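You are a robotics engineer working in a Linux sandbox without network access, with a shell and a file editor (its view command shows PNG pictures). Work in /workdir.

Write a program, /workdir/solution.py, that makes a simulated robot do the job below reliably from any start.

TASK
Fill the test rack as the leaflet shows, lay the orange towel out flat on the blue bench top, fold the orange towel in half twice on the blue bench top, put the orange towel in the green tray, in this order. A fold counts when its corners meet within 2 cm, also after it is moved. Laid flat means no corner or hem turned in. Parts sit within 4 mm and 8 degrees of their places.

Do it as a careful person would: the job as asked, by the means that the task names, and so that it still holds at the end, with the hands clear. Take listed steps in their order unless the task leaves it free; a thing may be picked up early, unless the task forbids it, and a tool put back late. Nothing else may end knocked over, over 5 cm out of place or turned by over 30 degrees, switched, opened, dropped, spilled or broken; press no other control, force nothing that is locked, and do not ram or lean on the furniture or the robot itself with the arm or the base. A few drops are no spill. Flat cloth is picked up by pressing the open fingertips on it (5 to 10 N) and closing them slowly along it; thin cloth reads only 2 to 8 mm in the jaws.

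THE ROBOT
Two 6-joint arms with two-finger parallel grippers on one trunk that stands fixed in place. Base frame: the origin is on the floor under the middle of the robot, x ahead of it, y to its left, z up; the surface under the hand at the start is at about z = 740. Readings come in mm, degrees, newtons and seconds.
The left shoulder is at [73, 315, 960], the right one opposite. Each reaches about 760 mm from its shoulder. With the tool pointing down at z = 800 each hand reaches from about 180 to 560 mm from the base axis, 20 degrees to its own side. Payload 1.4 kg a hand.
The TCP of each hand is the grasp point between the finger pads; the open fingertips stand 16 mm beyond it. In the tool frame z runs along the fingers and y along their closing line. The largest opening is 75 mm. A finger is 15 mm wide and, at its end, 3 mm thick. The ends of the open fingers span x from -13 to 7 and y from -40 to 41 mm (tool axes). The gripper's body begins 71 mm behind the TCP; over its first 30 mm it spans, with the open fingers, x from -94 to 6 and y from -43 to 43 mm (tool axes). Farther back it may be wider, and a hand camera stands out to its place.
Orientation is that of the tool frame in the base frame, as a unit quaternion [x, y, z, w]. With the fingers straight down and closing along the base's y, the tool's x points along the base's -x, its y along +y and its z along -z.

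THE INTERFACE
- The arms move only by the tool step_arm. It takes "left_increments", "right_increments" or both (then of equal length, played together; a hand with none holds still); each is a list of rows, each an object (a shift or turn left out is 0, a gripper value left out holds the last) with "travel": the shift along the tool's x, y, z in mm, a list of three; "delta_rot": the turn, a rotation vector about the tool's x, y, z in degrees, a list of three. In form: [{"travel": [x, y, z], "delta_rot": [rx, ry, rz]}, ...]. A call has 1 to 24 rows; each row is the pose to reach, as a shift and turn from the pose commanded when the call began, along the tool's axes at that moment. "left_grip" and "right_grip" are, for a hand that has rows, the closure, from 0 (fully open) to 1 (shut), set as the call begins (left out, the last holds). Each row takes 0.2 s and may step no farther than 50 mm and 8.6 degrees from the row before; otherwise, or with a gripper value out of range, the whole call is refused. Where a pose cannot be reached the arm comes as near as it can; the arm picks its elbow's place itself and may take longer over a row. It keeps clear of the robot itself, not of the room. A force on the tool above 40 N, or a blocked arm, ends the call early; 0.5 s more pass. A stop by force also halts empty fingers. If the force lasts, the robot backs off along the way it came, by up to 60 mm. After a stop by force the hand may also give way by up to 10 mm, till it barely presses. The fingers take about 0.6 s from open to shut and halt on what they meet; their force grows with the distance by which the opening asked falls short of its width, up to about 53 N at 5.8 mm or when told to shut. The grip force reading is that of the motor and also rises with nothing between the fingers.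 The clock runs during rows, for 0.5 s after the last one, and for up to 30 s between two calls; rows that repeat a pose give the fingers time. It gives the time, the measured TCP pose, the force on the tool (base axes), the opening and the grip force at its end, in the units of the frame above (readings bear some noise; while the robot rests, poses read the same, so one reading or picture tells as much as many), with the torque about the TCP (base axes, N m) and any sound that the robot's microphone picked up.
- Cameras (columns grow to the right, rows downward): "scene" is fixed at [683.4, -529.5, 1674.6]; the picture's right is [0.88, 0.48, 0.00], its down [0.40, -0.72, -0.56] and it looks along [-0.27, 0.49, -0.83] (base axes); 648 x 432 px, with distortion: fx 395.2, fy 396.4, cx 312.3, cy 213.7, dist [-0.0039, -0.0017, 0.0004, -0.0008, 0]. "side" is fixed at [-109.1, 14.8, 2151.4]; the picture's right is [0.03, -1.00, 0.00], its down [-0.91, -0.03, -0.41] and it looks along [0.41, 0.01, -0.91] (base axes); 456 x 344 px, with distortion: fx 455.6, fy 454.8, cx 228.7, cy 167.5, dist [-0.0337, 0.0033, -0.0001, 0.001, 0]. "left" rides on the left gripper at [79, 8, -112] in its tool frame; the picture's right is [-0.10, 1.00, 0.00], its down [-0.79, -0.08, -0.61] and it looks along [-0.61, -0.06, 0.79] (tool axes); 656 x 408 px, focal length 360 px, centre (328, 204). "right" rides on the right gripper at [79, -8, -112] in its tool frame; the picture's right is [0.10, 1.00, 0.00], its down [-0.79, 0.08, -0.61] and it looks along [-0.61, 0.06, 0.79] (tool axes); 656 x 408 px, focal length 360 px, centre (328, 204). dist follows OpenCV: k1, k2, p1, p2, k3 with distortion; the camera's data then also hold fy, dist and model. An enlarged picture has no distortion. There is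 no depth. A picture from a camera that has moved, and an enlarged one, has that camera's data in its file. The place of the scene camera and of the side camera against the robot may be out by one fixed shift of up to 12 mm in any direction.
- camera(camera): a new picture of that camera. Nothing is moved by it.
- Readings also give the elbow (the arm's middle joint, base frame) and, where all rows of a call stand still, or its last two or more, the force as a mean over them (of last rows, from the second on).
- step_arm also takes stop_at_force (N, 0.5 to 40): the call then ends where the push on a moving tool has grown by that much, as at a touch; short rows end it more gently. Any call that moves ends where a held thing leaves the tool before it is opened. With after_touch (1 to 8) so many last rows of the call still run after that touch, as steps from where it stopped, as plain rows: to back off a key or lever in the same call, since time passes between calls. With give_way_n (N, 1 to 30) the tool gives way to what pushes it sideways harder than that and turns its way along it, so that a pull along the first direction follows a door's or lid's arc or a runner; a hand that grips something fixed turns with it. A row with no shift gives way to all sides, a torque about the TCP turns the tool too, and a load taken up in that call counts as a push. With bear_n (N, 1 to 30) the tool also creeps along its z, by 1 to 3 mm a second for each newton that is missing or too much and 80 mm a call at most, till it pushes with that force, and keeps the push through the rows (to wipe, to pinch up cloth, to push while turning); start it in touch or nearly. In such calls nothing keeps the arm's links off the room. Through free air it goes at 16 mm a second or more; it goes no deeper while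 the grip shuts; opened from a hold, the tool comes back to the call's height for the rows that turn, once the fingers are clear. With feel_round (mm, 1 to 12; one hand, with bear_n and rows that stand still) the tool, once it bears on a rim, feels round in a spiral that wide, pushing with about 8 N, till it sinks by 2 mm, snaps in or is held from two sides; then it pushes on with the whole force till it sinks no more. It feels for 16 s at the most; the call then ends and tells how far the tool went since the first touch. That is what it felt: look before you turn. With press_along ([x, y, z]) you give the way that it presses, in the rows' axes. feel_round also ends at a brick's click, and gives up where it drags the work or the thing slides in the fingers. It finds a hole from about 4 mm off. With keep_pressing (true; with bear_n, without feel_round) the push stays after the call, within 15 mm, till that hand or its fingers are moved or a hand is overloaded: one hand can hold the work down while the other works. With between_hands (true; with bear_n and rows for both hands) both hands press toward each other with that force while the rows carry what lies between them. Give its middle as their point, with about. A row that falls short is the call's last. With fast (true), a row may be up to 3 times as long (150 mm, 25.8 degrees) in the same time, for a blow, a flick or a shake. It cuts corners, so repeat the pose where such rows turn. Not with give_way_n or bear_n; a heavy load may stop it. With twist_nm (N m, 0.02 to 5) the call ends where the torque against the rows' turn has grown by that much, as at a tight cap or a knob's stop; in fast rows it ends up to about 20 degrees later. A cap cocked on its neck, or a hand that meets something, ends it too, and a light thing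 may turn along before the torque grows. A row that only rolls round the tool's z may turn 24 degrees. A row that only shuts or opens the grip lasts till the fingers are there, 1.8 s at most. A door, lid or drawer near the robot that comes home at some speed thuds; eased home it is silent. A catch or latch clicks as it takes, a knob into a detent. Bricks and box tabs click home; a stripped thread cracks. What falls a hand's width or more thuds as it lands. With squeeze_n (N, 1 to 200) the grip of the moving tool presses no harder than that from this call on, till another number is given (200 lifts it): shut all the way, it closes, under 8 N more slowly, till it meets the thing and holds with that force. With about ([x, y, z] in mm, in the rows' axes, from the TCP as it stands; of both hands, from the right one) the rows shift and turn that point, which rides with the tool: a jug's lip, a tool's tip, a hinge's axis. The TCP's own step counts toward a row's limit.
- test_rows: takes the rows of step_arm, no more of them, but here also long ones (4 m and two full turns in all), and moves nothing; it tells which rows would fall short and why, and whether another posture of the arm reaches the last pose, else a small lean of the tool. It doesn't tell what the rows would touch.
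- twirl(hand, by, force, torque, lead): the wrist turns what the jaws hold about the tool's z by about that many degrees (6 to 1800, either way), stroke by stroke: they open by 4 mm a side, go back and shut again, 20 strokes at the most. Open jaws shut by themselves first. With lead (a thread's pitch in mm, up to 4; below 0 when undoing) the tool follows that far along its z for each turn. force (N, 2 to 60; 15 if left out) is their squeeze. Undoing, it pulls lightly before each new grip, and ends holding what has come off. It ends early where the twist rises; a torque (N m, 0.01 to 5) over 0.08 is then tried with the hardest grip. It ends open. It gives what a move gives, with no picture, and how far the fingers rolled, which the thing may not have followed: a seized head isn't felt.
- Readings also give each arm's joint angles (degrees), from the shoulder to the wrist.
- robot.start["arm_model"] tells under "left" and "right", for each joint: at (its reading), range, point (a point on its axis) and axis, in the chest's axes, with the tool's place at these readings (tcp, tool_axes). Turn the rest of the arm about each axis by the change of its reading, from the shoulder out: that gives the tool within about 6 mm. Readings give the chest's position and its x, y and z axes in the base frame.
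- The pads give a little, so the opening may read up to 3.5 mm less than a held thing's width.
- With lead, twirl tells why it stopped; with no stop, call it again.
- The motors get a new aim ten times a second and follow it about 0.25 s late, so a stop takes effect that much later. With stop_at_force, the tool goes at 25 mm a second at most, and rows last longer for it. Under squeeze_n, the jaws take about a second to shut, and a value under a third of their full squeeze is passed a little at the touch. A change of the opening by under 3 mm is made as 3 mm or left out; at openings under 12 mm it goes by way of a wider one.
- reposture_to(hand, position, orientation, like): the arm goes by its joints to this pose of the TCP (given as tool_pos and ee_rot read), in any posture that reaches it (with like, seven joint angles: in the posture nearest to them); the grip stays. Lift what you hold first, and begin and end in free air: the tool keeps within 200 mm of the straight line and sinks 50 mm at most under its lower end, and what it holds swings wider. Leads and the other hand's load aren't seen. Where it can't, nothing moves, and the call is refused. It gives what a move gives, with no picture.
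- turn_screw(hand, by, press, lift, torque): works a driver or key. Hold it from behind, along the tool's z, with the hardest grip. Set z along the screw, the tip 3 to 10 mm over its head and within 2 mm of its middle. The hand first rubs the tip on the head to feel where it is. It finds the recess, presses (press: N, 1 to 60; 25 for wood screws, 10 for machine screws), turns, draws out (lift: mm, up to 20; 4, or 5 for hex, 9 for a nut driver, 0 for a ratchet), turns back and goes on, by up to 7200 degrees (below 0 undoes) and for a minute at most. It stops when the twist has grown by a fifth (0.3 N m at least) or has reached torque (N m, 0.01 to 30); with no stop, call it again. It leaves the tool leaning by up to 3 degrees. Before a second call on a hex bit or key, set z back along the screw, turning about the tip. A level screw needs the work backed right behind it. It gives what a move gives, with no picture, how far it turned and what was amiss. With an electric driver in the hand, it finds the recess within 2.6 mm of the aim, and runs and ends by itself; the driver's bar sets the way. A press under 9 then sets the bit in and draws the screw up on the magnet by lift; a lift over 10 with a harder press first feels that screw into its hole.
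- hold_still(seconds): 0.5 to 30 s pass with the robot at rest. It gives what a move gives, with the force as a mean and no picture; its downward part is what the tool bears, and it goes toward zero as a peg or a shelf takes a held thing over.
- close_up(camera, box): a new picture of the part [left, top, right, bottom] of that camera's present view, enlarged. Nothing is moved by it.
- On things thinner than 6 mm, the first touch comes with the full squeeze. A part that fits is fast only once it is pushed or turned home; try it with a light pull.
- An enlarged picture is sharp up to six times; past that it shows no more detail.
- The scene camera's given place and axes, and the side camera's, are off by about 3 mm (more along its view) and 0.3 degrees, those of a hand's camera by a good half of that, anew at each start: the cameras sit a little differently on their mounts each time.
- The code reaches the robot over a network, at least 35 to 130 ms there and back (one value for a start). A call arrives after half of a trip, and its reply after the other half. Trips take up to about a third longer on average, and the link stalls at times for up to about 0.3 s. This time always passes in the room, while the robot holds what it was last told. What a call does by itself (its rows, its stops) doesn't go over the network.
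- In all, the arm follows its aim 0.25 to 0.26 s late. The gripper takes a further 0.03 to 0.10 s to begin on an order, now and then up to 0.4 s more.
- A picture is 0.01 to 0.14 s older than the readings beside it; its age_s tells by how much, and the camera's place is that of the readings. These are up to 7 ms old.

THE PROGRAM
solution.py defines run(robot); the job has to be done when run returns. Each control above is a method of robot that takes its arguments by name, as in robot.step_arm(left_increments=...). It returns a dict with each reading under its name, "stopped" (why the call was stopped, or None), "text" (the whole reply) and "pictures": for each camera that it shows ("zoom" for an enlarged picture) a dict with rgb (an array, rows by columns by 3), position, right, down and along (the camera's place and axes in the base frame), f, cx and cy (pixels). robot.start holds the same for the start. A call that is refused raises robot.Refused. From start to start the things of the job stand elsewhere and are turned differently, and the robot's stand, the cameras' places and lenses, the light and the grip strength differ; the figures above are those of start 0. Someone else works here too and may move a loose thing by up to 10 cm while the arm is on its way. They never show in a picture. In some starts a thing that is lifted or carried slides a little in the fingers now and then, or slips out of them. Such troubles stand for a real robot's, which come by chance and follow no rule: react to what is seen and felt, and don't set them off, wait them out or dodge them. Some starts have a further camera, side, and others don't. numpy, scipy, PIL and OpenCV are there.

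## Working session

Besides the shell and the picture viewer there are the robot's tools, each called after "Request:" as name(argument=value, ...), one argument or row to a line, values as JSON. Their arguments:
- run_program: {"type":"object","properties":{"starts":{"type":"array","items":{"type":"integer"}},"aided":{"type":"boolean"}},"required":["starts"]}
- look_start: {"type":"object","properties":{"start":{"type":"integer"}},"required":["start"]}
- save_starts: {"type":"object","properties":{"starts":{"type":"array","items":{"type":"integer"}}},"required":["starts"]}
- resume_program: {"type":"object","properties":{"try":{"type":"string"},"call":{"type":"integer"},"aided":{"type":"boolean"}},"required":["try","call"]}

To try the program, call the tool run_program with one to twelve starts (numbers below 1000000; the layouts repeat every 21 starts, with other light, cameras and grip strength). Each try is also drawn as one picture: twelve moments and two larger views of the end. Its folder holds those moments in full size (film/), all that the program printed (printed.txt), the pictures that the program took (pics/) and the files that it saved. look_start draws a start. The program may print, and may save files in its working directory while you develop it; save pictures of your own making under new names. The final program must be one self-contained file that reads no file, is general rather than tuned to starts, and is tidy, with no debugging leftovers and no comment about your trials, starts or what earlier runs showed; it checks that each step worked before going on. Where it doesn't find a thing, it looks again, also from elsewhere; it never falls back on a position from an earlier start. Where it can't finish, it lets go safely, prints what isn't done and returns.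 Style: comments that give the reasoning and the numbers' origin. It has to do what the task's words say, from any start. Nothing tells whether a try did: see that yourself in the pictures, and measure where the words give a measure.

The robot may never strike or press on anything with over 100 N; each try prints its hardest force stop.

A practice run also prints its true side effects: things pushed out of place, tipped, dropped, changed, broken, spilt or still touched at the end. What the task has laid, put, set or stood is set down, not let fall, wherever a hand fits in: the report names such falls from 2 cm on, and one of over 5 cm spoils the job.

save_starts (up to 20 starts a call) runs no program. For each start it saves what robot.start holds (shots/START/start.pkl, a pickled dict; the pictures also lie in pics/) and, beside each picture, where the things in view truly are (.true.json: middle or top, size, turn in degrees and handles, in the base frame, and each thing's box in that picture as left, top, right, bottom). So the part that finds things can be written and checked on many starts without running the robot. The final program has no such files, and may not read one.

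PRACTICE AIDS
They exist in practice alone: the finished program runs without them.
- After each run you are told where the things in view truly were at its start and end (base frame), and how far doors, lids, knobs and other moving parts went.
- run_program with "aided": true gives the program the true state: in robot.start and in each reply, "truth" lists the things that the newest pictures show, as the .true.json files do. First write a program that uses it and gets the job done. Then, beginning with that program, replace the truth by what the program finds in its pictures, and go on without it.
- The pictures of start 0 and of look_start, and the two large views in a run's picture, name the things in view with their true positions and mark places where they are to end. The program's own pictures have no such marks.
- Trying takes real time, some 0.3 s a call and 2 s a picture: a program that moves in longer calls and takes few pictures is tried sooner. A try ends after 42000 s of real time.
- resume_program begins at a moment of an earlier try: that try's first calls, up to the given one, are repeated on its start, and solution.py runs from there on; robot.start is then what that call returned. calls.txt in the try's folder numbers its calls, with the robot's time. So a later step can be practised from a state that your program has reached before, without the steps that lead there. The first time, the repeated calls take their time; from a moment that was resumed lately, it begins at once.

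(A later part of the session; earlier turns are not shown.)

Request:
run_program(
  starts=[162,163,164,165,166,167,168,169,170,171,172,173],
  aided=true,
)

```text
start 162: the program ran to its end; ended at 811 s after 389 calls; force stops 0; side effects: kit acidity on the floor; kit vial on the floor; kit nitrite on the floor; kit cup on the floor; picture: runs/051_start162/film.png
truly, at the start (base frame, mm): acidity test bottle middle [340.0, 272.0, 776.0], turned 50.0 degrees; sample vial middle [314.0, 338.0, 770.0], turned -66.0 degrees; ammonia test bottle middle [279.0, 594.0, 776.0], turned 131.0 degrees; sample vial middle [269.0, 452.0, 770.0], turned -9.0 degrees; nitrite test bottle middle [334.0, 125.0, 776.0], turned -17.0 degrees; sample vial middle [285.0, 493.0, 770.0], turned 62.0 degrees; sample cup middle [333.0, 210.0, 765.0], turned -168.0 degrees; orange towel middle [501.0, 398.0, 760.0], its own corners [[521.0, 438.0, 743.0], [544.0, 318.0, 744.0], [457.0, 282.0, 743.0], [441.0, 517.0, 743.0]], 30% lying open; blue bench top top [565.0, 40.0, 740.0], turned -90.0 degrees; green tray top [480.0, -300.0, 744.0], turned -90.0 degrees; test rack middle [295.0, -280.0, 754.0], turned -90.0 degrees
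truly, at the end (base frame, mm): sample vial middle [686.0, 360.0, 10.0], turned -141.0 degrees; ammonia test bottle middle [279.0, 594.0, 776.0], turned 131.0 degrees; sample vial middle [266.0, 427.0, 750.0], turned -23.0 degrees; sample vial middle [275.0, 489.0, 750.0], turned 63.0 degrees; orange towel middle [376.0, 240.0, 756.0], its own corners [[377.0, 230.0, 743.0], [386.0, 295.0, 742.0], [406.0, 168.0, 743.0], [399.0, 116.0, 743.0]], 37% lying open; blue bench top top [565.0, 40.0, 740.0], turned -90.0 degrees; green tray top [480.0, -300.0, 744.0], turned -90.0 degrees; test rack middle [295.0, -280.0, 754.0], turned -90.0 degrees; towel tray middle [480.0, -300.0, 755.0], turned -90.0 degrees
Done after 364 s: laying the towel flat.
Done after 422 s: the first fold.
The folded towel's corners lie 11 mm apart.
Done after 509 s: the second fold.
The folded towel's corners lie 10 mm apart.
Done after 583 s: putting the towel in the tray.
Trying again: the towel lay beyond the left hand's reach.
Trying again: no corner of the towel lay free.
Trying again: the towel does not come to lie flat.

start 163: the program ran to its end; ended at 860 s after 415 calls; force stops 1, the hardest at 40 N; side effects: kit acidity on the floor; kit vial on the floor; kit ammonia on the floor; kit vial on the floor; kit vial on the floor; picture: runs/051_start163/film.png
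truly, at the start (base frame, mm): acidity test bottle middle [298.0, 208.0, 776.0], turned -50.0 degrees; sample vial middle [296.0, 142.0, 770.0], turned 97.0 degrees; ammonia test bottle middle [365.0, 426.0, 776.0], turned -80.0 degrees; sample vial middle [258.0, 400.0, 770.0], turned 90.0 degrees; nitrite test bottle middle [294.0, 582.0, 776.0], turned -147.0 degrees; sample vial middle [311.0, 481.0, 770.0], turned -57.0 degrees; sample cup middle [262.0, 305.0, 765.0], turned -43.0 degrees; orange towel middle [517.0, 315.0, 761.0], its own corners [[515.0, 346.0, 742.0], [581.0, 241.0, 744.0], [508.0, 212.0, 772.0], [423.0, 398.0, 743.0]], 28% lying open; blue bench top top [565.0, 40.0, 740.0], turned -90.0 degrees; green tray top [480.0, -300.0, 744.0], turned -90.0 degrees; test rack middle [295.0, -280.0, 754.0], turned -90.0 degrees; towel tray middle [480.0, -300.0, 755.0], turned -90.0 degrees
truly, at the end (base frame, mm): sample vial middle [182.0, 395.0, 10.0], turned -109.0 degrees; nitrite test bottle middle [294.0, 582.0, 776.0], turned -147.0 degrees; sample cup middle [249.0, 307.0, 765.0], turned -41.0 degrees; orange towel middle [424.0, 359.0, 765.0], its own corners [[362.0, 412.0, 748.0], [527.0, 353.0, 743.0], [448.0, 364.0, 743.0], [381.0, 461.0, 743.0]], 23% lying open; blue bench top top [565.0, 40.0, 740.0], turned -90.0 degrees; green tray top [480.0, -300.0, 744.0], turned -90.0 degrees; test rack middle [295.0, -280.0, 754.0], turned -90.0 degrees; towel tray middle [480.0, -300.0, 755.0], turned -90.0 degrees
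Done after 421 s: laying the towel flat.
Done after 479 s: the first fold.
The folded towel's corners lie 21 mm apart.
Done after 568 s: the second fold.
The folded towel's corners lie 23 mm apart.
Done after 636 s: putting the towel in the tray.
Trying again: the towel lay beyond the left hand's reach.
Trying again: the towel has not unfolded as it hung.
Trying again: the towel has not unfolded as it hung.
Trying again: the towel does not come to lie flat.

start 164: the program ran to its end; ended at 796 s after 379 calls; force stops 0; side effects: kit acidity on the floor; kit vial on the floor; kit ammonia on the floor; kit vial on the floor; kit nitrite on the floor; kit vial on the floor; picture: runs/051_start164/film.png
truly, at the start (base frame, mm): acidity test bottle middle [520.0, 427.0, 776.0], turned -41.0 degrees; sample vial middle [289.0, 486.0, 770.0], turned 70.0 degrees; ammonia test bottle middle [396.0, 317.0, 776.0], turned -81.0 degrees; sample vial middle [363.0, 187.0, 770.0], turned 166.0 degrees; nitrite test bottle middle [435.0, 438.0, 776.0], turned -155.0 degrees; sample vial middle [306.0, 429.0, 770.0], turned 145.0 degrees; sample cup middle [378.0, 125.0, 765.0], turned 15.0 degrees; orange towel middle [568.0, 288.0, 762.0], its own corners [[568.0, 323.0, 743.0], [645.0, 220.0, 743.0], [572.0, 188.0, 771.0], [470.0, 364.0, 743.0]], 28% lying open; blue bench top top [615.0, -10.0, 740.0], turned -90.0 degrees; green tray top [530.0, -350.0, 744.0], turned -90.0 degrees; test rack middle [345.0, -330.0, 754.0], turned -90.0 degrees
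truly, at the end (base frame, mm): acidity test bottle middle [6.0, 1001.0, 13.0], turned 26.0 degrees; sample cup middle [72.0, 1082.0, 17.0], turned 47.0 degrees; orange towel middle [428.0, 279.0, 760.0], its own corners [[396.0, 169.0, 745.0], [452.0, 308.0, 743.0], [437.0, 291.0, 786.0], [331.0, 186.0, 743.0]], 28% lying open; blue bench top top [615.0, -10.0, 740.0], turned -90.0 degrees; green tray top [530.0, -350.0, 744.0], turned -90.0 degrees; test rack middle [345.0, -330.0, 754.0], turned -90.0 degrees; towel tray middle [530.0, -350.0, 755.0], turned -90.0 degrees
Done after 397 s: laying the towel flat.
Done after 458 s: the first fold.
The folded towel's corners lie 22 mm apart.
Done after 539 s: the second fold.
The folded towel's corners lie 21 mm apart.
Done after 599 s: putting the towel in the tray.
Trying again: the towel lay beyond the left hand's reach.
Trying again: the towel has not unfolded as it hung.
Trying again: the towel does not come to lie flat.

start 165: the program ran to its end; ended at 780 s after 378 calls; force stops 0; side effects: kit acidity on the floor; kit vial on the floor; kit ammonia on the floor; kit vial on the floor; kit vial on the floor; kit cup on the floor; picture: runs/051_start165/film.png
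truly, at the start (base frame, mm): acidity test bottle middle [407.0, 515.0, 776.0], turned 158.0 degrees; sample vial middle [406.0, 271.0, 770.0], turned 151.0 degrees; ammonia test bottle middle [314.0, 493.0, 776.0], turned 141.0 degrees; sample vial middle [326.0, 124.0, 770.0], turned -47.0 degrees; nitrite test bottle middle [449.0, 612.0, 776.0], turned -42.0 degrees; sample vial middle [379.0, 457.0, 770.0], turned -139.0 degrees; sample cup middle [303.0, 330.0, 765.0], turned -88.0 degrees; orange towel middle [567.0, 361.0, 760.0], its own corners [[576.0, 396.0, 743.0], [616.0, 278.0, 743.0], [535.0, 243.0, 747.0], [502.0, 466.0, 743.0]], 31% lying open; blue bench top top [615.0, 90.0, 740.0], turned -90.0 degrees; green tray top [530.0, -250.0, 744.0], turned -90.0 degrees; test rack middle [345.0, -230.0, 754.0], turned -90.0 degrees; towel tray middle [530.0, -250.0, 755.0], turned -90.0 degrees
truly, at the end (base frame, mm): sample vial middle [-3.0, 477.0, 10.0], turned -26.0 degrees; nitrite test bottle middle [449.0, 612.0, 776.0], turned -42.0 degrees; orange towel middle [372.0, 396.0, 760.0], its own corners [[318.0, 346.0, 743.0], [499.0, 429.0, 743.0], [454.0, 328.0, 743.0], [341.0, 336.0, 743.0]], 25% lying open; blue bench top top [615.0, 90.0, 740.0], turned -90.0 degrees; green tray top [530.0, -251.0, 744.0], turned -90.0 degrees; test rack middle [345.0, -230.0, 754.0], turned -90.0 degrees
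Done after 356 s: laying the towel flat.
Done after 415 s: the first fold.
The folded towel's corners lie 27 mm apart.
Done after 498 s: the second fold.
The folded towel's corners lie 25 mm apart.
Done after 562 s: putting the towel in the tray.
Trying again: the towel lay beyond the left hand's reach.
Trying again: the towel has not unfolded as it hung.
Trying again: the towel does not come to lie flat.

start 166: the program ran to its end; ended at 881 s after 431 calls; force stops 0; side effects: kit acidity on the floor; kit vial on the floor; kit ammonia on the floor; kit vial on the floor; kit nitrite on the floor; kit vial on the floor; picture: runs/051_start166/film.png
truly, at the start (base frame, mm): acidity test bottle middle [490.0, 496.0, 776.0], turned -177.0 degrees; sample vial middle [392.0, 472.0, 770.0], turned -17.0 degrees; ammonia test bottle middle [471.0, 264.0, 776.0], turned 117.0 degrees; sample vial middle [351.0, 121.0, 770.0], turned 71.0 degrees; nitrite test bottle middle [371.0, 365.0, 776.0], turned 150.0 degrees; sample vial middle [424.0, 349.0, 770.0], turned -2.0 degrees; sample cup middle [328.0, 184.0, 765.0], turned -134.0 degrees; orange towel middle [639.0, 321.0, 760.0], its own corners [[654.0, 358.0, 743.0], [688.0, 242.0, 744.0], [605.0, 206.0, 745.0], [582.0, 435.0, 743.0]], 30% lying open; blue bench top top [665.0, 40.0, 740.0], turned -90.0 degrees; green tray top [580.0, -300.0, 744.0], turned -90.0 degrees; test rack middle [395.0, -280.0, 754.0], turned -90.0 degrees
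truly, at the end (base frame, mm): sample vial middle [497.0, 470.0, 10.0], turned -49.0 degrees; sample vial middle [306.0, 566.0, 10.0], turned -95.0 degrees; sample cup middle [296.0, 485.0, 17.0], turned 26.0 degrees; orange towel middle [406.0, 46.0, 753.0], its own corners [[523.0, 64.0, 745.0], [396.0, -44.0, 743.0], [315.0, -84.0, 749.0], [349.0, 158.0, 751.0]], 40% lying open; blue bench top top [665.0, 40.0, 740.0], turned -90.0 degrees; green tray top [580.0, -301.0, 744.0], turned -90.0 degrees; test rack middle [395.0, -280.0, 754.0], turned -90.0 degrees
Done after 382 s: laying the towel flat.
Done after 438 s: the first fold.
The folded towel's corners lie 27 mm apart.
Done after 521 s: the second fold.
The folded towel's corners lie 26 mm apart.
Done after 576 s: putting the towel in the tray.
Trying again: the towel lay beyond the left hand's reach.
Trying again: no corner of the towel lay free.
Trying again: the towel does not come to lie flat.

start 167: the program ran to its end; ended at 845 s after 408 calls; force stops 0; side effects: kit acidity on the floor; kit vial on the floor; kit ammonia on the floor; kit vial on the floor; kit nitrite on the floor; kit vial on the floor; picture: runs/051_start167/film.png
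truly, at the start (base frame, mm): acidity test bottle middle [363.0, 465.0, 776.0], turned -35.0 degrees; sample vial middle [244.0, 227.0, 770.0], turned -47.0 degrees; ammonia test bottle middle [278.0, 282.0, 776.0], turned -157.0 degrees; sample vial middle [458.0, 202.0, 770.0], turned 73.0 degrees; nitrite test bottle middle [321.0, 383.0, 776.0], turned 82.0 degrees; sample vial middle [354.0, 161.0, 770.0], turned -18.0 degrees; sample cup middle [277.0, 129.0, 765.0], turned -179.0 degrees; orange towel middle [489.0, 398.0, 762.0], its own corners [[485.0, 433.0, 743.0], [576.0, 349.0, 744.0], [510.0, 301.0, 769.0], [385.0, 462.0, 743.0]], 27% lying open; blue bench top top [565.0, 40.0, 740.0], turned -90.0 degrees; green tray top [480.0, -300.0, 744.0], turned -90.0 degrees; test rack middle [295.0, -280.0, 754.0], turned -90.0 degrees; towel tray middle [480.0, -300.0, 755.0], turned -90.0 degrees
truly, at the end (base frame, mm): orange towel middle [493.0, 72.0, 755.0], its own corners [[462.0, 36.0, 775.0], [509.0, -66.0, 748.0], [523.0, -77.0, 759.0], [500.0, 282.0, 767.0]], 29% lying open; blue bench top top [565.0, 40.0, 740.0], turned -90.0 degrees; green tray top [480.0, -300.0, 744.0], turned -90.0 degrees; test rack middle [295.0, -280.0, 754.0], turned -90.0 degrees; towel tray middle [480.0, -300.0, 755.0], turned -90.0 degrees
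Trying again: the hem that lies open ends at neither hand.
Done after 416 s: laying the towel flat.
Done after 474 s: the first fold.
The folded towel's corners lie 22 mm apart.
Done after 564 s: the second fold.
The folded towel's corners lie 22 mm apart.
Done after 643 s: putting the towel in the tray.
Trying again: the towel lay beyond the left hand's reach.
Trying again: the right hand has caught both flaps.
Trying again: the towel does not come to lie flat.

start 168: the program ran to its end; ended at 714 s after 342 calls; force stops 0; side effects: kit acidity on the floor; kit ammonia on the floor; kit nitrite on the floor; kit cup on the floor; picture: runs/051_start168/film.png
truly, at the start (base frame, mm): acidity test bottle middle [392.0, 314.0, 776.0], turned -128.0 degrees; sample vial middle [426.0, 520.0, 770.0], turned -171.0 degrees; ammonia test bottle middle [397.0, 372.0, 776.0], turned 100.0 degrees; sample vial middle [285.0, 208.0, 770.0], turned -103.0 degrees; nitrite test bottle middle [321.0, 422.0, 776.0], turned -164.0 degrees; sample vial middle [501.0, 118.0, 770.0], turned 124.0 degrees; sample cup middle [360.0, 111.0, 765.0], turned 174.0 degrees; orange towel middle [586.0, 337.0, 762.0], its own corners [[588.0, 374.0, 743.0], [655.0, 268.0, 744.0], [582.0, 230.0, 769.0], [496.0, 429.0, 743.0]], 29% lying open; blue bench top top [615.0, -10.0, 740.0], turned -90.0 degrees; green tray top [530.0, -350.0, 744.0], turned -90.0 degrees; test rack middle [345.0, -330.0, 754.0], turned -90.0 degrees
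truly, at the end (base frame, mm): acidity test bottle middle [-253.0, 725.0, 13.0], turned -154.0 degrees; sample vial middle [426.0, 520.0, 770.0], turned -171.0 degrees; sample vial middle [258.0, 216.0, 750.0], turned -108.0 degrees; nitrite test bottle middle [134.0, 650.0, 13.0], turned -136.0 degrees; sample vial middle [602.0, 116.0, 750.0], turned 80.0 degrees; orange towel middle [416.0, 23.0, 745.0], its own corners [[290.0, 212.0, 766.0], [272.0, -164.0, 743.0], [507.0, -178.0, 743.0], [519.0, 218.0, 743.0]], 87% lying open; blue bench top top [615.0, -10.0, 740.0], turned -90.0 degrees; green tray top [530.0, -350.0, 744.0], turned -90.0 degrees; test rack middle [345.0, -330.0, 754.0], turned -90.0 degrees; towel tray middle [530.0, -350.0, 755.0], turned -90.0 degrees
Trying again: the hem that lies open ends at neither hand.
Done after 481 s: laying the towel flat.
Trying again: the first fold has not worked; it covers [152. 417.] mm.
Trying again: the towel does not come to lie flat.

start 169: the program ran to its end; ended at 689 s after 338 calls; force stops 0; side effects: kit acidity on the floor; kit vial on the floor; kit vial on the floor; kit nitrite on the floor; kit vial on the floor; kit cup on the floor; picture: runs/051_start169/film.png
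truly, at the start (base frame, mm): acidity test bottle middle [476.0, 260.0, 776.0], turned 53.0 degrees; sample vial middle [406.0, 388.0, 770.0], turned -119.0 degrees; ammonia test bottle middle [444.0, 504.0, 776.0], turned -142.0 degrees; sample vial middle [396.0, 260.0, 770.0], turned -59.0 degrees; nitrite test bottle middle [482.0, 328.0, 776.0], turned -44.0 degrees; sample vial middle [426.0, 136.0, 770.0], turned 92.0 degrees; sample cup middle [548.0, 113.0, 765.0], turned -94.0 degrees; orange towel middle [693.0, 331.0, 762.0], its own corners [[704.0, 366.0, 743.0], [755.0, 250.0, 744.0], [684.0, 229.0, 778.0], [619.0, 435.0, 744.0]], 28% lying open; blue bench top top [715.0, -10.0, 740.0], turned -90.0 degrees; green tray top [630.0, -350.0, 744.0], turned -90.0 degrees; test rack middle [445.0, -330.0, 754.0], turned -90.0 degrees
truly, at the end (base frame, mm): ammonia test bottle middle [444.0, 504.0, 776.0], turned -142.0 degrees; orange towel middle [544.0, 257.0, 756.0], its own corners [[451.0, 389.0, 751.0], [505.0, 193.0, 743.0], [550.0, 109.0, 743.0], [567.0, 298.0, 743.0]], 38% lying open; blue bench top top [715.0, -10.0, 740.0], turned -90.0 degrees; green tray top [630.0, -350.0, 744.0], turned -90.0 degrees; test rack middle [445.0, -330.0, 754.0], turned -90.0 degrees
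Trying again: the hem that lies open ends at neither hand.
Trying again: the towel has not unfolded as it hung.
Trying again: the right hand can't get at the towel's corner.
Trying again: the towel does not come to lie flat.

start 170: the program ran to its end; ended at 852 s after 415 calls; force stops 1, the hardest at 40 N; side effects: kit acidity on the floor; kit ammonia on the floor; kit nitrite on the floor; kit vial on the floor; kit cup on the floor; picture: runs/051_start170/film.png
truly, at the start (base frame, mm): acidity test bottle middle [346.0, 180.0, 776.0], turned 147.0 degrees; sample vial middle [256.0, 543.0, 770.0], turned -137.0 degrees; ammonia test bottle middle [334.0, 466.0, 776.0], turned -174.0 degrees; sample vial middle [322.0, 677.0, 770.0], turned 18.0 degrees; nitrite test bottle middle [279.0, 426.0, 776.0], turned 30.0 degrees; sample vial middle [295.0, 317.0, 770.0], turned 164.0 degrees; sample cup middle [356.0, 570.0, 765.0], turned 17.0 degrees; orange towel middle [499.0, 417.0, 762.0], its own corners [[495.0, 453.0, 743.0], [576.0, 357.0, 743.0], [509.0, 313.0, 776.0], [395.0, 492.0, 743.0]], 28% lying open; blue bench top top [565.0, 140.0, 740.0], turned -90.0 degrees; green tray top [480.0, -200.0, 744.0], turned -90.0 degrees; test rack middle [295.0, -180.0, 754.0], turned -90.0 degrees; towel tray middle [480.0, -200.0, 755.0], turned -90.0 degrees
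truly, at the end (base frame, mm): acidity test bottle middle [86.0, 635.0, 13.0], turned -93.0 degrees; sample vial middle [256.0, 543.0, 770.0], turned -137.0 degrees; ammonia test bottle middle [348.0, 998.0, 13.0], turned 150.0 degrees; sample vial middle [322.0, 677.0, 770.0], turned 18.0 degrees; nitrite test bottle middle [190.0, 601.0, 13.0], turned -151.0 degrees; sample vial middle [-7.0, 565.0, 10.0], turned 131.0 degrees; sample cup middle [15.0, 494.0, 17.0], turned 137.0 degrees; orange towel middle [341.0, 186.0, 753.0], its own corners [[269.0, 355.0, 743.0], [419.0, 50.0, 748.0], [289.0, -22.0, 743.0], [355.0, 346.0, 767.0]], 40% lying open; blue bench top top [565.0, 140.0, 740.0], turned -90.0 degrees; green tray top [480.0, -201.0, 744.0], turned -90.0 degrees; barley pellet pack middle [365.0, -895.0, 759.0], turned -89.0 degrees
Done after 348 s: laying the towel flat.
Done after 409 s: the first fold.
The folded towel's corners lie 12 mm apart.
Done after 497 s: the second fold.
The folded towel's corners lie 17 mm apart.
Done after 573 s: putting the towel in the tray.
Trying again: no corner of the towel lay free.
Trying again: the towel has not unfolded as it hung.
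Trying again: the towel does not come to lie flat.

start 171: the program ran to its end; ended at 800 s after 395 calls; force stops 0; side effects: kit acidity on the floor; kit vial on the floor; kit ammonia on the floor; kit vial on the floor; kit nitrite on the floor; kit vial on the floor; picture: runs/051_start171/film.png
truly, at the start (base frame, mm): acidity test bottle middle [320.0, 118.0, 776.0], turned 98.0 degrees; sample vial middle [312.0, 366.0, 770.0], turned -126.0 degrees; ammonia test bottle middle [368.0, 273.0, 776.0], turned -117.0 degrees; sample vial middle [250.0, 183.0, 770.0], turned 18.0 degrees; nitrite test bottle middle [246.0, 306.0, 776.0], turned 120.0 degrees; sample vial middle [360.0, 526.0, 770.0], turned 39.0 degrees; sample cup middle [266.0, 545.0, 765.0], turned -128.0 degrees; orange towel middle [521.0, 330.0, 762.0], its own corners [[524.0, 367.0, 743.0], [600.0, 263.0, 743.0], [531.0, 225.0, 767.0], [423.0, 412.0, 743.0]], 28% lying open; blue bench top top [565.0, 40.0, 740.0], turned -90.0 degrees; green tray top [480.0, -300.0, 744.0], turned -90.0 degrees; test rack middle [295.0, -280.0, 754.0], turned -90.0 degrees; towel tray middle [480.0, -300.0, 755.0], turned -90.0 degrees
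truly, at the end (base frame, mm): ammonia test bottle middle [183.0, 647.0, 13.0], turned 75.0 degrees; sample cup middle [266.0, 545.0, 765.0], turned -128.0 degrees; orange towel middle [409.0, 273.0, 755.0], its own corners [[389.0, 483.0, 751.0], [354.0, 174.0, 743.0], [441.0, 171.0, 743.0], [327.0, 282.0, 743.0]], 36% lying open; blue bench top top [565.0, 40.0, 740.0], turned -90.0 degrees; green tray top [480.0, -300.0, 744.0], turned -90.0 degrees; test rack middle [295.0, -280.0, 754.0], turned -90.0 degrees; towel tray middle [480.0, -300.0, 755.0], turned -90.0 degrees
Done after 356 s: laying the towel flat.
Done after 412 s: the first fold.
The folded towel's corners lie 30 mm apart.
Done after 499 s: the second fold.
The folded towel's corners lie 18 mm apart.
Done after 566 s: putting the towel in the tray.
Trying again: the towel lay beyond the left hand's reach.
Trying again: the towel has not unfolded as it hung.
Trying again: the towel has not unfolded as it hung.
Trying again: the towel does not come to lie flat.

start 172: the program ran to its end; ended at 840 s after 412 calls; force stops 0; side effects: kit acidity on the floor; kit vial on the floor; kit ammonia on the floor; kit vial on the floor; kit vial on the floor; kit cup on the floor; picture: runs/051_start172/film.png
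truly, at the start (base frame, mm): acidity test bottle middle [462.0, 262.0, 776.0], turned -80.0 degrees; sample vial middle [420.0, 462.0, 770.0], turned 144.0 degrees; ammonia test bottle middle [367.0, 101.0, 776.0], turned 87.0 degrees; sample vial middle [423.0, 201.0, 770.0], turned -64.0 degrees; nitrite test bottle middle [472.0, 547.0, 776.0], turned 40.0 degrees; sample vial middle [391.0, 532.0, 770.0], turned -61.0 degrees; sample cup middle [347.0, 365.0, 765.0], turned -15.0 degrees; orange towel middle [604.0, 316.0, 761.0], its own corners [[612.0, 355.0, 743.0], [672.0, 245.0, 744.0], [606.0, 212.0, 775.0], [521.0, 414.0, 743.0]], 29% lying open; blue bench top top [665.0, 40.0, 740.0], turned -90.0 degrees; green tray top [580.0, -300.0, 744.0], turned -90.0 degrees; test rack middle [395.0, -280.0, 754.0], turned -90.0 degrees
truly, at the end (base frame, mm): sample vial middle [632.0, 428.0, 10.0], turned 64.0 degrees; nitrite test bottle middle [472.0, 547.0, 776.0], turned 40.0 degrees; sample vial middle [385.0, 401.0, 10.0], turned -164.0 degrees; orange towel middle [578.0, -307.0, 756.0], its own corners [[511.0, -210.0, 747.0], [534.0, -217.0, 765.0], [523.0, -203.0, 759.0], [512.0, -206.0, 752.0]], 26% lying open; blue bench top top [665.0, 40.0, 740.0], turned -90.0 degrees; green tray top [580.0, -300.0, 744.0], turned -90.0 degrees; test rack middle [395.0, -280.0, 754.0], turned -90.0 degrees
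Done after 586 s: laying the towel flat.
Done after 644 s: the first fold.
The folded towel's corners lie 36 mm apart.
Done after 730 s: the second fold.
The folded towel's corners lie 29 mm apart.
Done after 803 s: putting the towel in the tray.
Trying again: the towel does not come to lie flat.

start 173: the program ran to its end; ended at 786 s after 387 calls; force stops 0; side effects: kit acidity on the floor; kit ammonia on the floor; kit vial on the floor; kit nitrite on the floor; kit vial on the floor; kit cup on the floor; picture: runs/051_start173/film.png
truly, at the start (base frame, mm): acidity test bottle middle [274.0, 206.0, 776.0], turned 4.0 degrees; sample vial middle [358.0, 500.0, 770.0], turned -143.0 degrees; ammonia test bottle middle [393.0, 420.0, 776.0], turned 23.0 degrees; sample vial middle [388.0, 197.0, 770.0], turned -143.0 degrees; nitrite test bottle middle [326.0, 398.0, 776.0], turned -82.0 degrees; sample vial middle [452.0, 145.0, 770.0], turned 159.0 degrees; sample cup middle [391.0, 123.0, 765.0], turned -116.0 degrees; orange towel middle [486.0, 238.0, 761.0], its own corners [[498.0, 267.0, 743.0], [546.0, 149.0, 743.0], [466.0, 154.0, 799.0], [413.0, 343.0, 743.0]], 31% lying open; blue bench top top [615.0, -10.0, 740.0], turned -90.0 degrees; green tray top [530.0, -350.0, 744.0], turned -90.0 degrees; test rack middle [345.0, -330.0, 754.0], turned -90.0 degrees
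truly, at the end (base frame, mm): sample vial middle [358.0, 500.0, 770.0], turned -143.0 degrees; orange towel middle [401.0, 207.0, 753.0], its own corners [[331.0, 303.0, 751.0], [343.0, 308.0, 753.0], [356.0, 288.0, 767.0], [352.0, 302.0, 744.0]], 26% lying open; blue bench top top [615.0, -10.0, 740.0], turned -90.0 degrees; green tray top [530.0, -350.0, 744.0], turned -90.0 degrees; test rack middle [345.0, -330.0, 754.0], turned -90.0 degrees; towel tray middle [530.0, -350.0, 755.0], turned -90.0 degrees
Trying again: the hem that lies open ends at neither hand.
Trying again: the hem that lies open ends at neither hand.
Done after 624 s: laying the towel flat.
Done after 680 s: the first fold.
Trying again: the second fold has not worked; it covers [162. 208.] mm.
Trying again: the towel does not come to lie flat.
```

```bash
cd /workdir; for d in runs/051*; do echo == ${d: -3}; awk '/STEP the second/{f=1} /STEP (put|lay)/{f=0} f&&/closed|corner|lying/ || /RECT fold1|GAP|TROUBLE|STEP the first|Error/' $d/say.txt | sed -E 's/true \[\[.*\]\] top-bottom/tb/; s/true \[\[.*\]\]//; s/area.*top-bottom/tb/; s/, /,/g; s/^\[[0-9]+ /[/' | cut -c1-150; done
```

```text
== 162
[364s] STEP the first fold
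[422s] RECT fold1 [367. 100.] 0 [151. 405.] tb [[-12,4,4],[-7,5,5]]
[425s] corner [303.5 298.5] [297.5 294.5] tb [[-12,4,4],[-7,5,5]]
[436s]   closed [('left',5.4,43.9)]
[444s] corner [297.5 304.5] [297.5 314.5] tb [[-8,6,8],[-8,6,5]]
[448s] corner [303.  -80.5] [290.4 -70. ] tb [[-8,6,8],[-8,6,5]]
[456s]   closed [('left',8.7,41.3)]
[464s] lying [  4. -12.] [295.5 302.5] 
[504s] GAP left -45 0 11.3 stack [[4,-2,3],[-5,2,9],[0,5,14],[1,-4,23]] cyc [ 3 10  5 10] max 10
[579s] GAP right -45 0 10.2 stack [[3,-4,7],[-4,1,13],[0,6,17],[0,-4,26]] cyc [ 3 11  7 10] max 11
[624s] TROUBLE the towel lay beyond the left hand's reach
[775s] TROUBLE no corner of the towel lay free
[795s] TROUBLE the towel does not come to lie flat
[803s] TROUBLE the time is up
== 163
[421s] STEP the first fold
[479s] RECT fold1 [358.6  98.8] -2 [155.6 415.8] tb [[29,13,6],[-8,20,6]]
[482s] corner [292.7 288. ] [291.5 288.5] tb [[29,13,6],[-8,20,6]]
[493s]   closed [('left',3.9,59.2)]
[502s] corner [291.5 298.5] [283.5 302.5] tb [[40,5,5],[-7,18,6]]
[506s] corner [291.5 -90. ] [281.5 -80.5] tb [[40,5,5],[-7,18,6]]
[514s]   closed [('left',11.2,35.5)]
[522s] lying [  2.1 -28. ] [281.4 274.5] 
[563s] GAP left -45 0 21.0 stack [[-9,5,3],[32,18,5],[-13,-9,12],[-10,-14,20]] cyc [20  5 53 43] max 54
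[632s] GAP right -45 0 22.6 stack [[-7,2,7],[-10,-10,13],[26,23,16],[-7,-15,19]] cyc [18  5 50 39] max 52
[686s] TROUBLE the towel lay beyond the left hand's reach
[752s] TROUBLE the towel has not unfolded as it hung
[815s] TROUBLE the towel has not unfolded as it hung
[843s] TROUBLE the towel does not come to lie flat
[851s] TROUBLE the time is up
== 164
[397s] STEP the first fold
[458s] RECT fold1 [383.  94.] 0 [155. 409.] tb [[-14,5,5],[-13,8,4]]
[461s] corner [317.5 294.5] [314.4 293.2] tb [[-14,5,5],[-13,8,4]]
[472s]   closed [('left',3.8,49.9)]
[480s] corner [314.5 303.2] [315.5 310.5] tb [[-12,8,6],[-17,15,2]]
[484s] corner [315.6 -82.5] [304.5 -75. ] tb [[-12,8,6],[-17,15,2]]
[491s]   closed [('left',7.0,39.6)]
[498s] lying [  0.1 -12. ] [313.4 298.5] 
[534s] GAP left -45 0 21.9 stack [[2,-6,3],[-9,4,10],[-2,7,15],[9,-4,21]] cyc [ 7 16  7 15] max 20
[595s] GAP right -45 0 20.6 stack [[0,-6,7],[-7,4,15],[0,7,19],[7,-4,25]] cyc [ 8 14  7 13] max 17
[633s] TROUBLE the towel lay beyond the left hand's reach
[749s] TROUBLE the towel has not unfolded as it hung
[778s] TROUBLE the towel does not come to lie flat
[787s] TROUBLE the time is up
== 165
[356s] STEP the first fold
[415s] RECT fold1 [376.4 128.2] -2 [154.7 406.5] tb [[-13,5,6],[-11,7,5]]
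[418s] corner [317.  328.5] [317.  326.5] tb [[-13,5,6],[-11,7,5]]
[427s]   closed [('left',4.0,43.4)]
[436s] corner [317.3 336.5] [316.  343.3] tb [[-11,7,7],[-13,13,3]]
[440s] corner [307.2 -52.8] [296.7 -44. ] tb [[-11,7,7],[-13,13,3]]
[448s]   closed [('left',8.9,40.8)]
[456s] lying [ -3.9 -22.9] [311.5 320.5] 
[493s] GAP left -45 0 27.3 stack [[0,-2,3],[-11,4,10],[2,5,15],[10,-7,21]] cyc [12 15 14 13] max 25
[558s] GAP right -45 0 25.5 stack [[-1,-7,7],[-11,4,15],[3,8,18],[9,-5,25]] cyc [11 14 15 14] max 23
[599s] TROUBLE the towel lay beyond the left hand's reach
[736s] TROUBLE the towel has not unfolded as it hung
[764s] TROUBLE the towel does not come to lie flat
[772s] TROUBLE the time is up
== 166
[382s] STEP the first fold
[438s] RECT fold1 [420.9  91.5] -1 [155.5 410.6] tb [[-14,4,9],[-14,5,3]]
[441s] corner [354.4 290. ] [354.4 289.6] tb [[-14,4,9],[-14,5,3]]
[450s]   closed [('left',3.8,52.7)]
[459s] corner [354.4 299.6] [364.  301.3] tb [[-10,-16,10],[-16,12,1]]
[462s] corner [354.4 -92.3] [344. -80.] tb [[-10,-16,10],[-16,12,1]]
[469s]   closed [('left',7.9,43.1)]
[477s] lying [-12.5 -12.8] [352.  288.5] 
[516s] GAP left -45 0 27.2 stack [[-2,-4,3],[1,6,15],[-11,1,16],[13,-4,21]] cyc [16 16 13 10] max 26
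[572s] GAP right -45 0 26.3 stack [[-3,-6,7],[-11,1,16],[2,7,18],[12,-3,24]] cyc [16 14 15 11] max 25
[613s] TROUBLE the towel lay beyond the left hand's reach
[734s] TROUBLE no corner of the towel lay free
[866s] TROUBLE the towel does not come to lie flat
[874s] TROUBLE the time is up
== 167
[261s] TROUBLE the hem that lies open ends at neither hand
[416s] STEP the first fold
[474s] RECT fold1 [361.5  98.4] -1 [160.5 399.4] tb [[-15,7,5],[-10,4,2]]
[477s] corner [300. 296.] [297.5 292.5] tb [[-15,7,5],[-10,4,2]]
[488s]   closed [('left',5.3,56.6)]
[497s] corner [297.6 302.5] [293.5 314.5] tb [[-9,5,5],[-10,5,2]]
[501s] corner [297.1 -78.1] [278.7 -74. ] tb [[-9,5,5],[-10,5,2]]
[510s]   closed [('left',8.7,41.0)]
[517s] lying [ -1.9 -18. ] [291.4 296.5] 
[558s] GAP left -45 0 21.9 stack [[-4,-2,3],[-11,1,9],[7,9,15],[8,-8,24]] cyc [19 17 13  7] max 21
[638s] GAP right -45 0 21.5 stack [[-5,-3,7],[-10,0,13],[7,10,20],[7,-6,25]] cyc [20 17 13  6] max 21
[688s] TROUBLE the towel lay beyond the left hand's reach
[798s] TROUBLE the right hand has caught both flaps
[827s] TROUBLE the towel does not come to lie flat
[836s] TROUBLE the time is up
== 168
[247s] TROUBLE the hem that lies open ends at neither hand
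[481s] STEP the first fold
[537s] RECT fold1 [391.6 103.7] 0 [152.  417.1] tb [[7,21,4],[-13,22,3]]
[537s] TROUBLE the first fold has not worked; it covers [152. 417.] mm
[697s] TROUBLE the towel does not come to lie flat
[706s] TROUBLE the time is up
== 169
[287s] TROUBLE the hem that lies open ends at neither hand
[358s] TROUBLE the towel has not unfolded as it hung
[652s] TROUBLE the right hand can't get at the towel's corner
[676s] TROUBLE the towel does not come to lie flat
[683s] TROUBLE the time is up
== 170
[348s] STEP the first fold
[409s] RECT fold1 [356.9 179.6] -3 [154.4 405.7] tb [[-9,2,6],[-8,6,6]]
[413s] corner [304.8 379.6] [303.5 380.5] tb [[-9,2,6],[-8,6,6]]
[424s]   closed [('left',3.6,51.4)]
[433s] corner [304.1 390.5] [291.5 396.5] tb [[-12,8,4],[-13,17,3]]
[437s] corner [282.5   3.1] [282.   -3.3] tb [[-12,8,4],[-13,17,3]]
[445s]   closed [('left',6.8,45.0)]
[453s] lying [  2.8 -32.8] [287.6 363.9] 
[492s] GAP left -45 0 11.7 stack [[10,-3,3],[-1,4,8],[-8,3,14],[0,-4,26]] cyc [11 10  7 13] max 20
[569s] GAP right -45 0 17.0 stack [[7,-1,7],[-1,4,13],[-3,6,18],[-1,-10,30]] cyc [12 17  2 10] max 17
[616s] TROUBLE no corner of the towel lay free
[691s] TROUBLE the towel has not unfolded as it hung
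[835s] TROUBLE the towel does not come to lie flat
[843s] TROUBLE the time is up
== 171
[356s] STEP the first fold
[412s] RECT fold1 [362.1  97.1] -1 [153.3 409.6] tb [[-12,4,6],[-10,7,10]]
[415s] corner [298.4 297.6] [297.5 292.5] tb [[-12,4,6],[-10,7,10]]
[425s]   closed [('left',3.9,46.5)]
[434s] corner [297.6 302.5] [301.5 302.5] tb [[-9,-22,8],[-12,14,8]]
[438s] corner [294.4 -94.3] [294.  -89.3] tb [[-9,-22,8],[-12,14,8]]
[446s]   closed [('left',7.8,43.2)]
[454s] lying [  2.3 -32. ] [299.2 270.5] 
[493s] GAP left -45 0 30.5 stack [[1,5,3],[-5,1,9],[1,6,16],[3,-12,45]] cyc [18 19  8  8] max 19
[562s] GAP right -45 0 18.2 stack [[0,-6,7],[-3,5,12],[1,9,17],[1,-8,33]] cyc [ 2 17  6 11] max 17
[610s] TROUBLE the towel lay beyond the left hand's reach
[689s] TROUBLE the towel has not unfolded as it hung
[754s] TROUBLE the towel has not unfolded as it hung
[785s] TROUBLE the towel does not come to lie flat
[792s] TROUBLE the time is up
== 172
[586s] STEP the first fold
[644s] RECT fold1 [427.1  95.4] -2 [155.6 411.3] tb [[-10,5,3],[-14,5,3]]
[648s] corner [369.  298.5] [363.5 296.5] tb [[-10,5,3],[-14,5,3]]
[657s]   closed [('left',4.0,53.7)]
[666s] corner [363.8 306.5] [366.7 306. ] tb [[-6,-18,8],[-16,11,2]]
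[670s] corner [357.7 -91.1] [346.7 -76. ] tb [[-6,-18,8],[-16,11,2]]
[677s]   closed [('left',7.9,42.7)]
[684s] lying [  3.5 -23.4] [364.  282.7] 
[725s] GAP left -45 0 36.2 stack [[-5,7,3],[-12,-15,6],[0,9,18],[19,-1,38]] cyc [26 22 26 23] max 35
[799s] GAP right -45 0 28.8 stack [[-9,-1,7],[-8,3,12],[3,6,19],[14,-8,25]] cyc [24 17 11  4] max 25
[824s] TROUBLE the towel does not come to lie flat
[832s] TROUBLE the time is up
== 173
[316s] TROUBLE the hem that lies open ends at neither hand
[447s] TROUBLE the hem that lies open ends at neither hand
[624s] STEP the first fold
[680s] RECT fold1 [388.9 100. ] -2 [156.3 408. ] tb [[-25,7,5],[-17,6,1]]
[683s] corner [331.5 300.5] [327.5 298.5] tb [[-25,7,5],[-17,6,1]]
[693s]   closed [('left',3.7,52.5)]
[702s] corner [327.9 308.5] [335.5 302.5] tb [[-18,-1,12],[20,-13,1]]
[705s] corner [315.6 -90.8] [307.2 -70. ] tb [[-18,-1,12],[20,-13,1]]
[714s]   closed [('left',6.7,44.5)]
[721s] lying [ -6.2 -14.8] [328.7 288. ] 
[752s] TROUBLE the second fold has not worked; it covers [162. 208.] mm
[771s] TROUBLE the towel does not come to lie flat
[778s] TROUBLE the time is up
```

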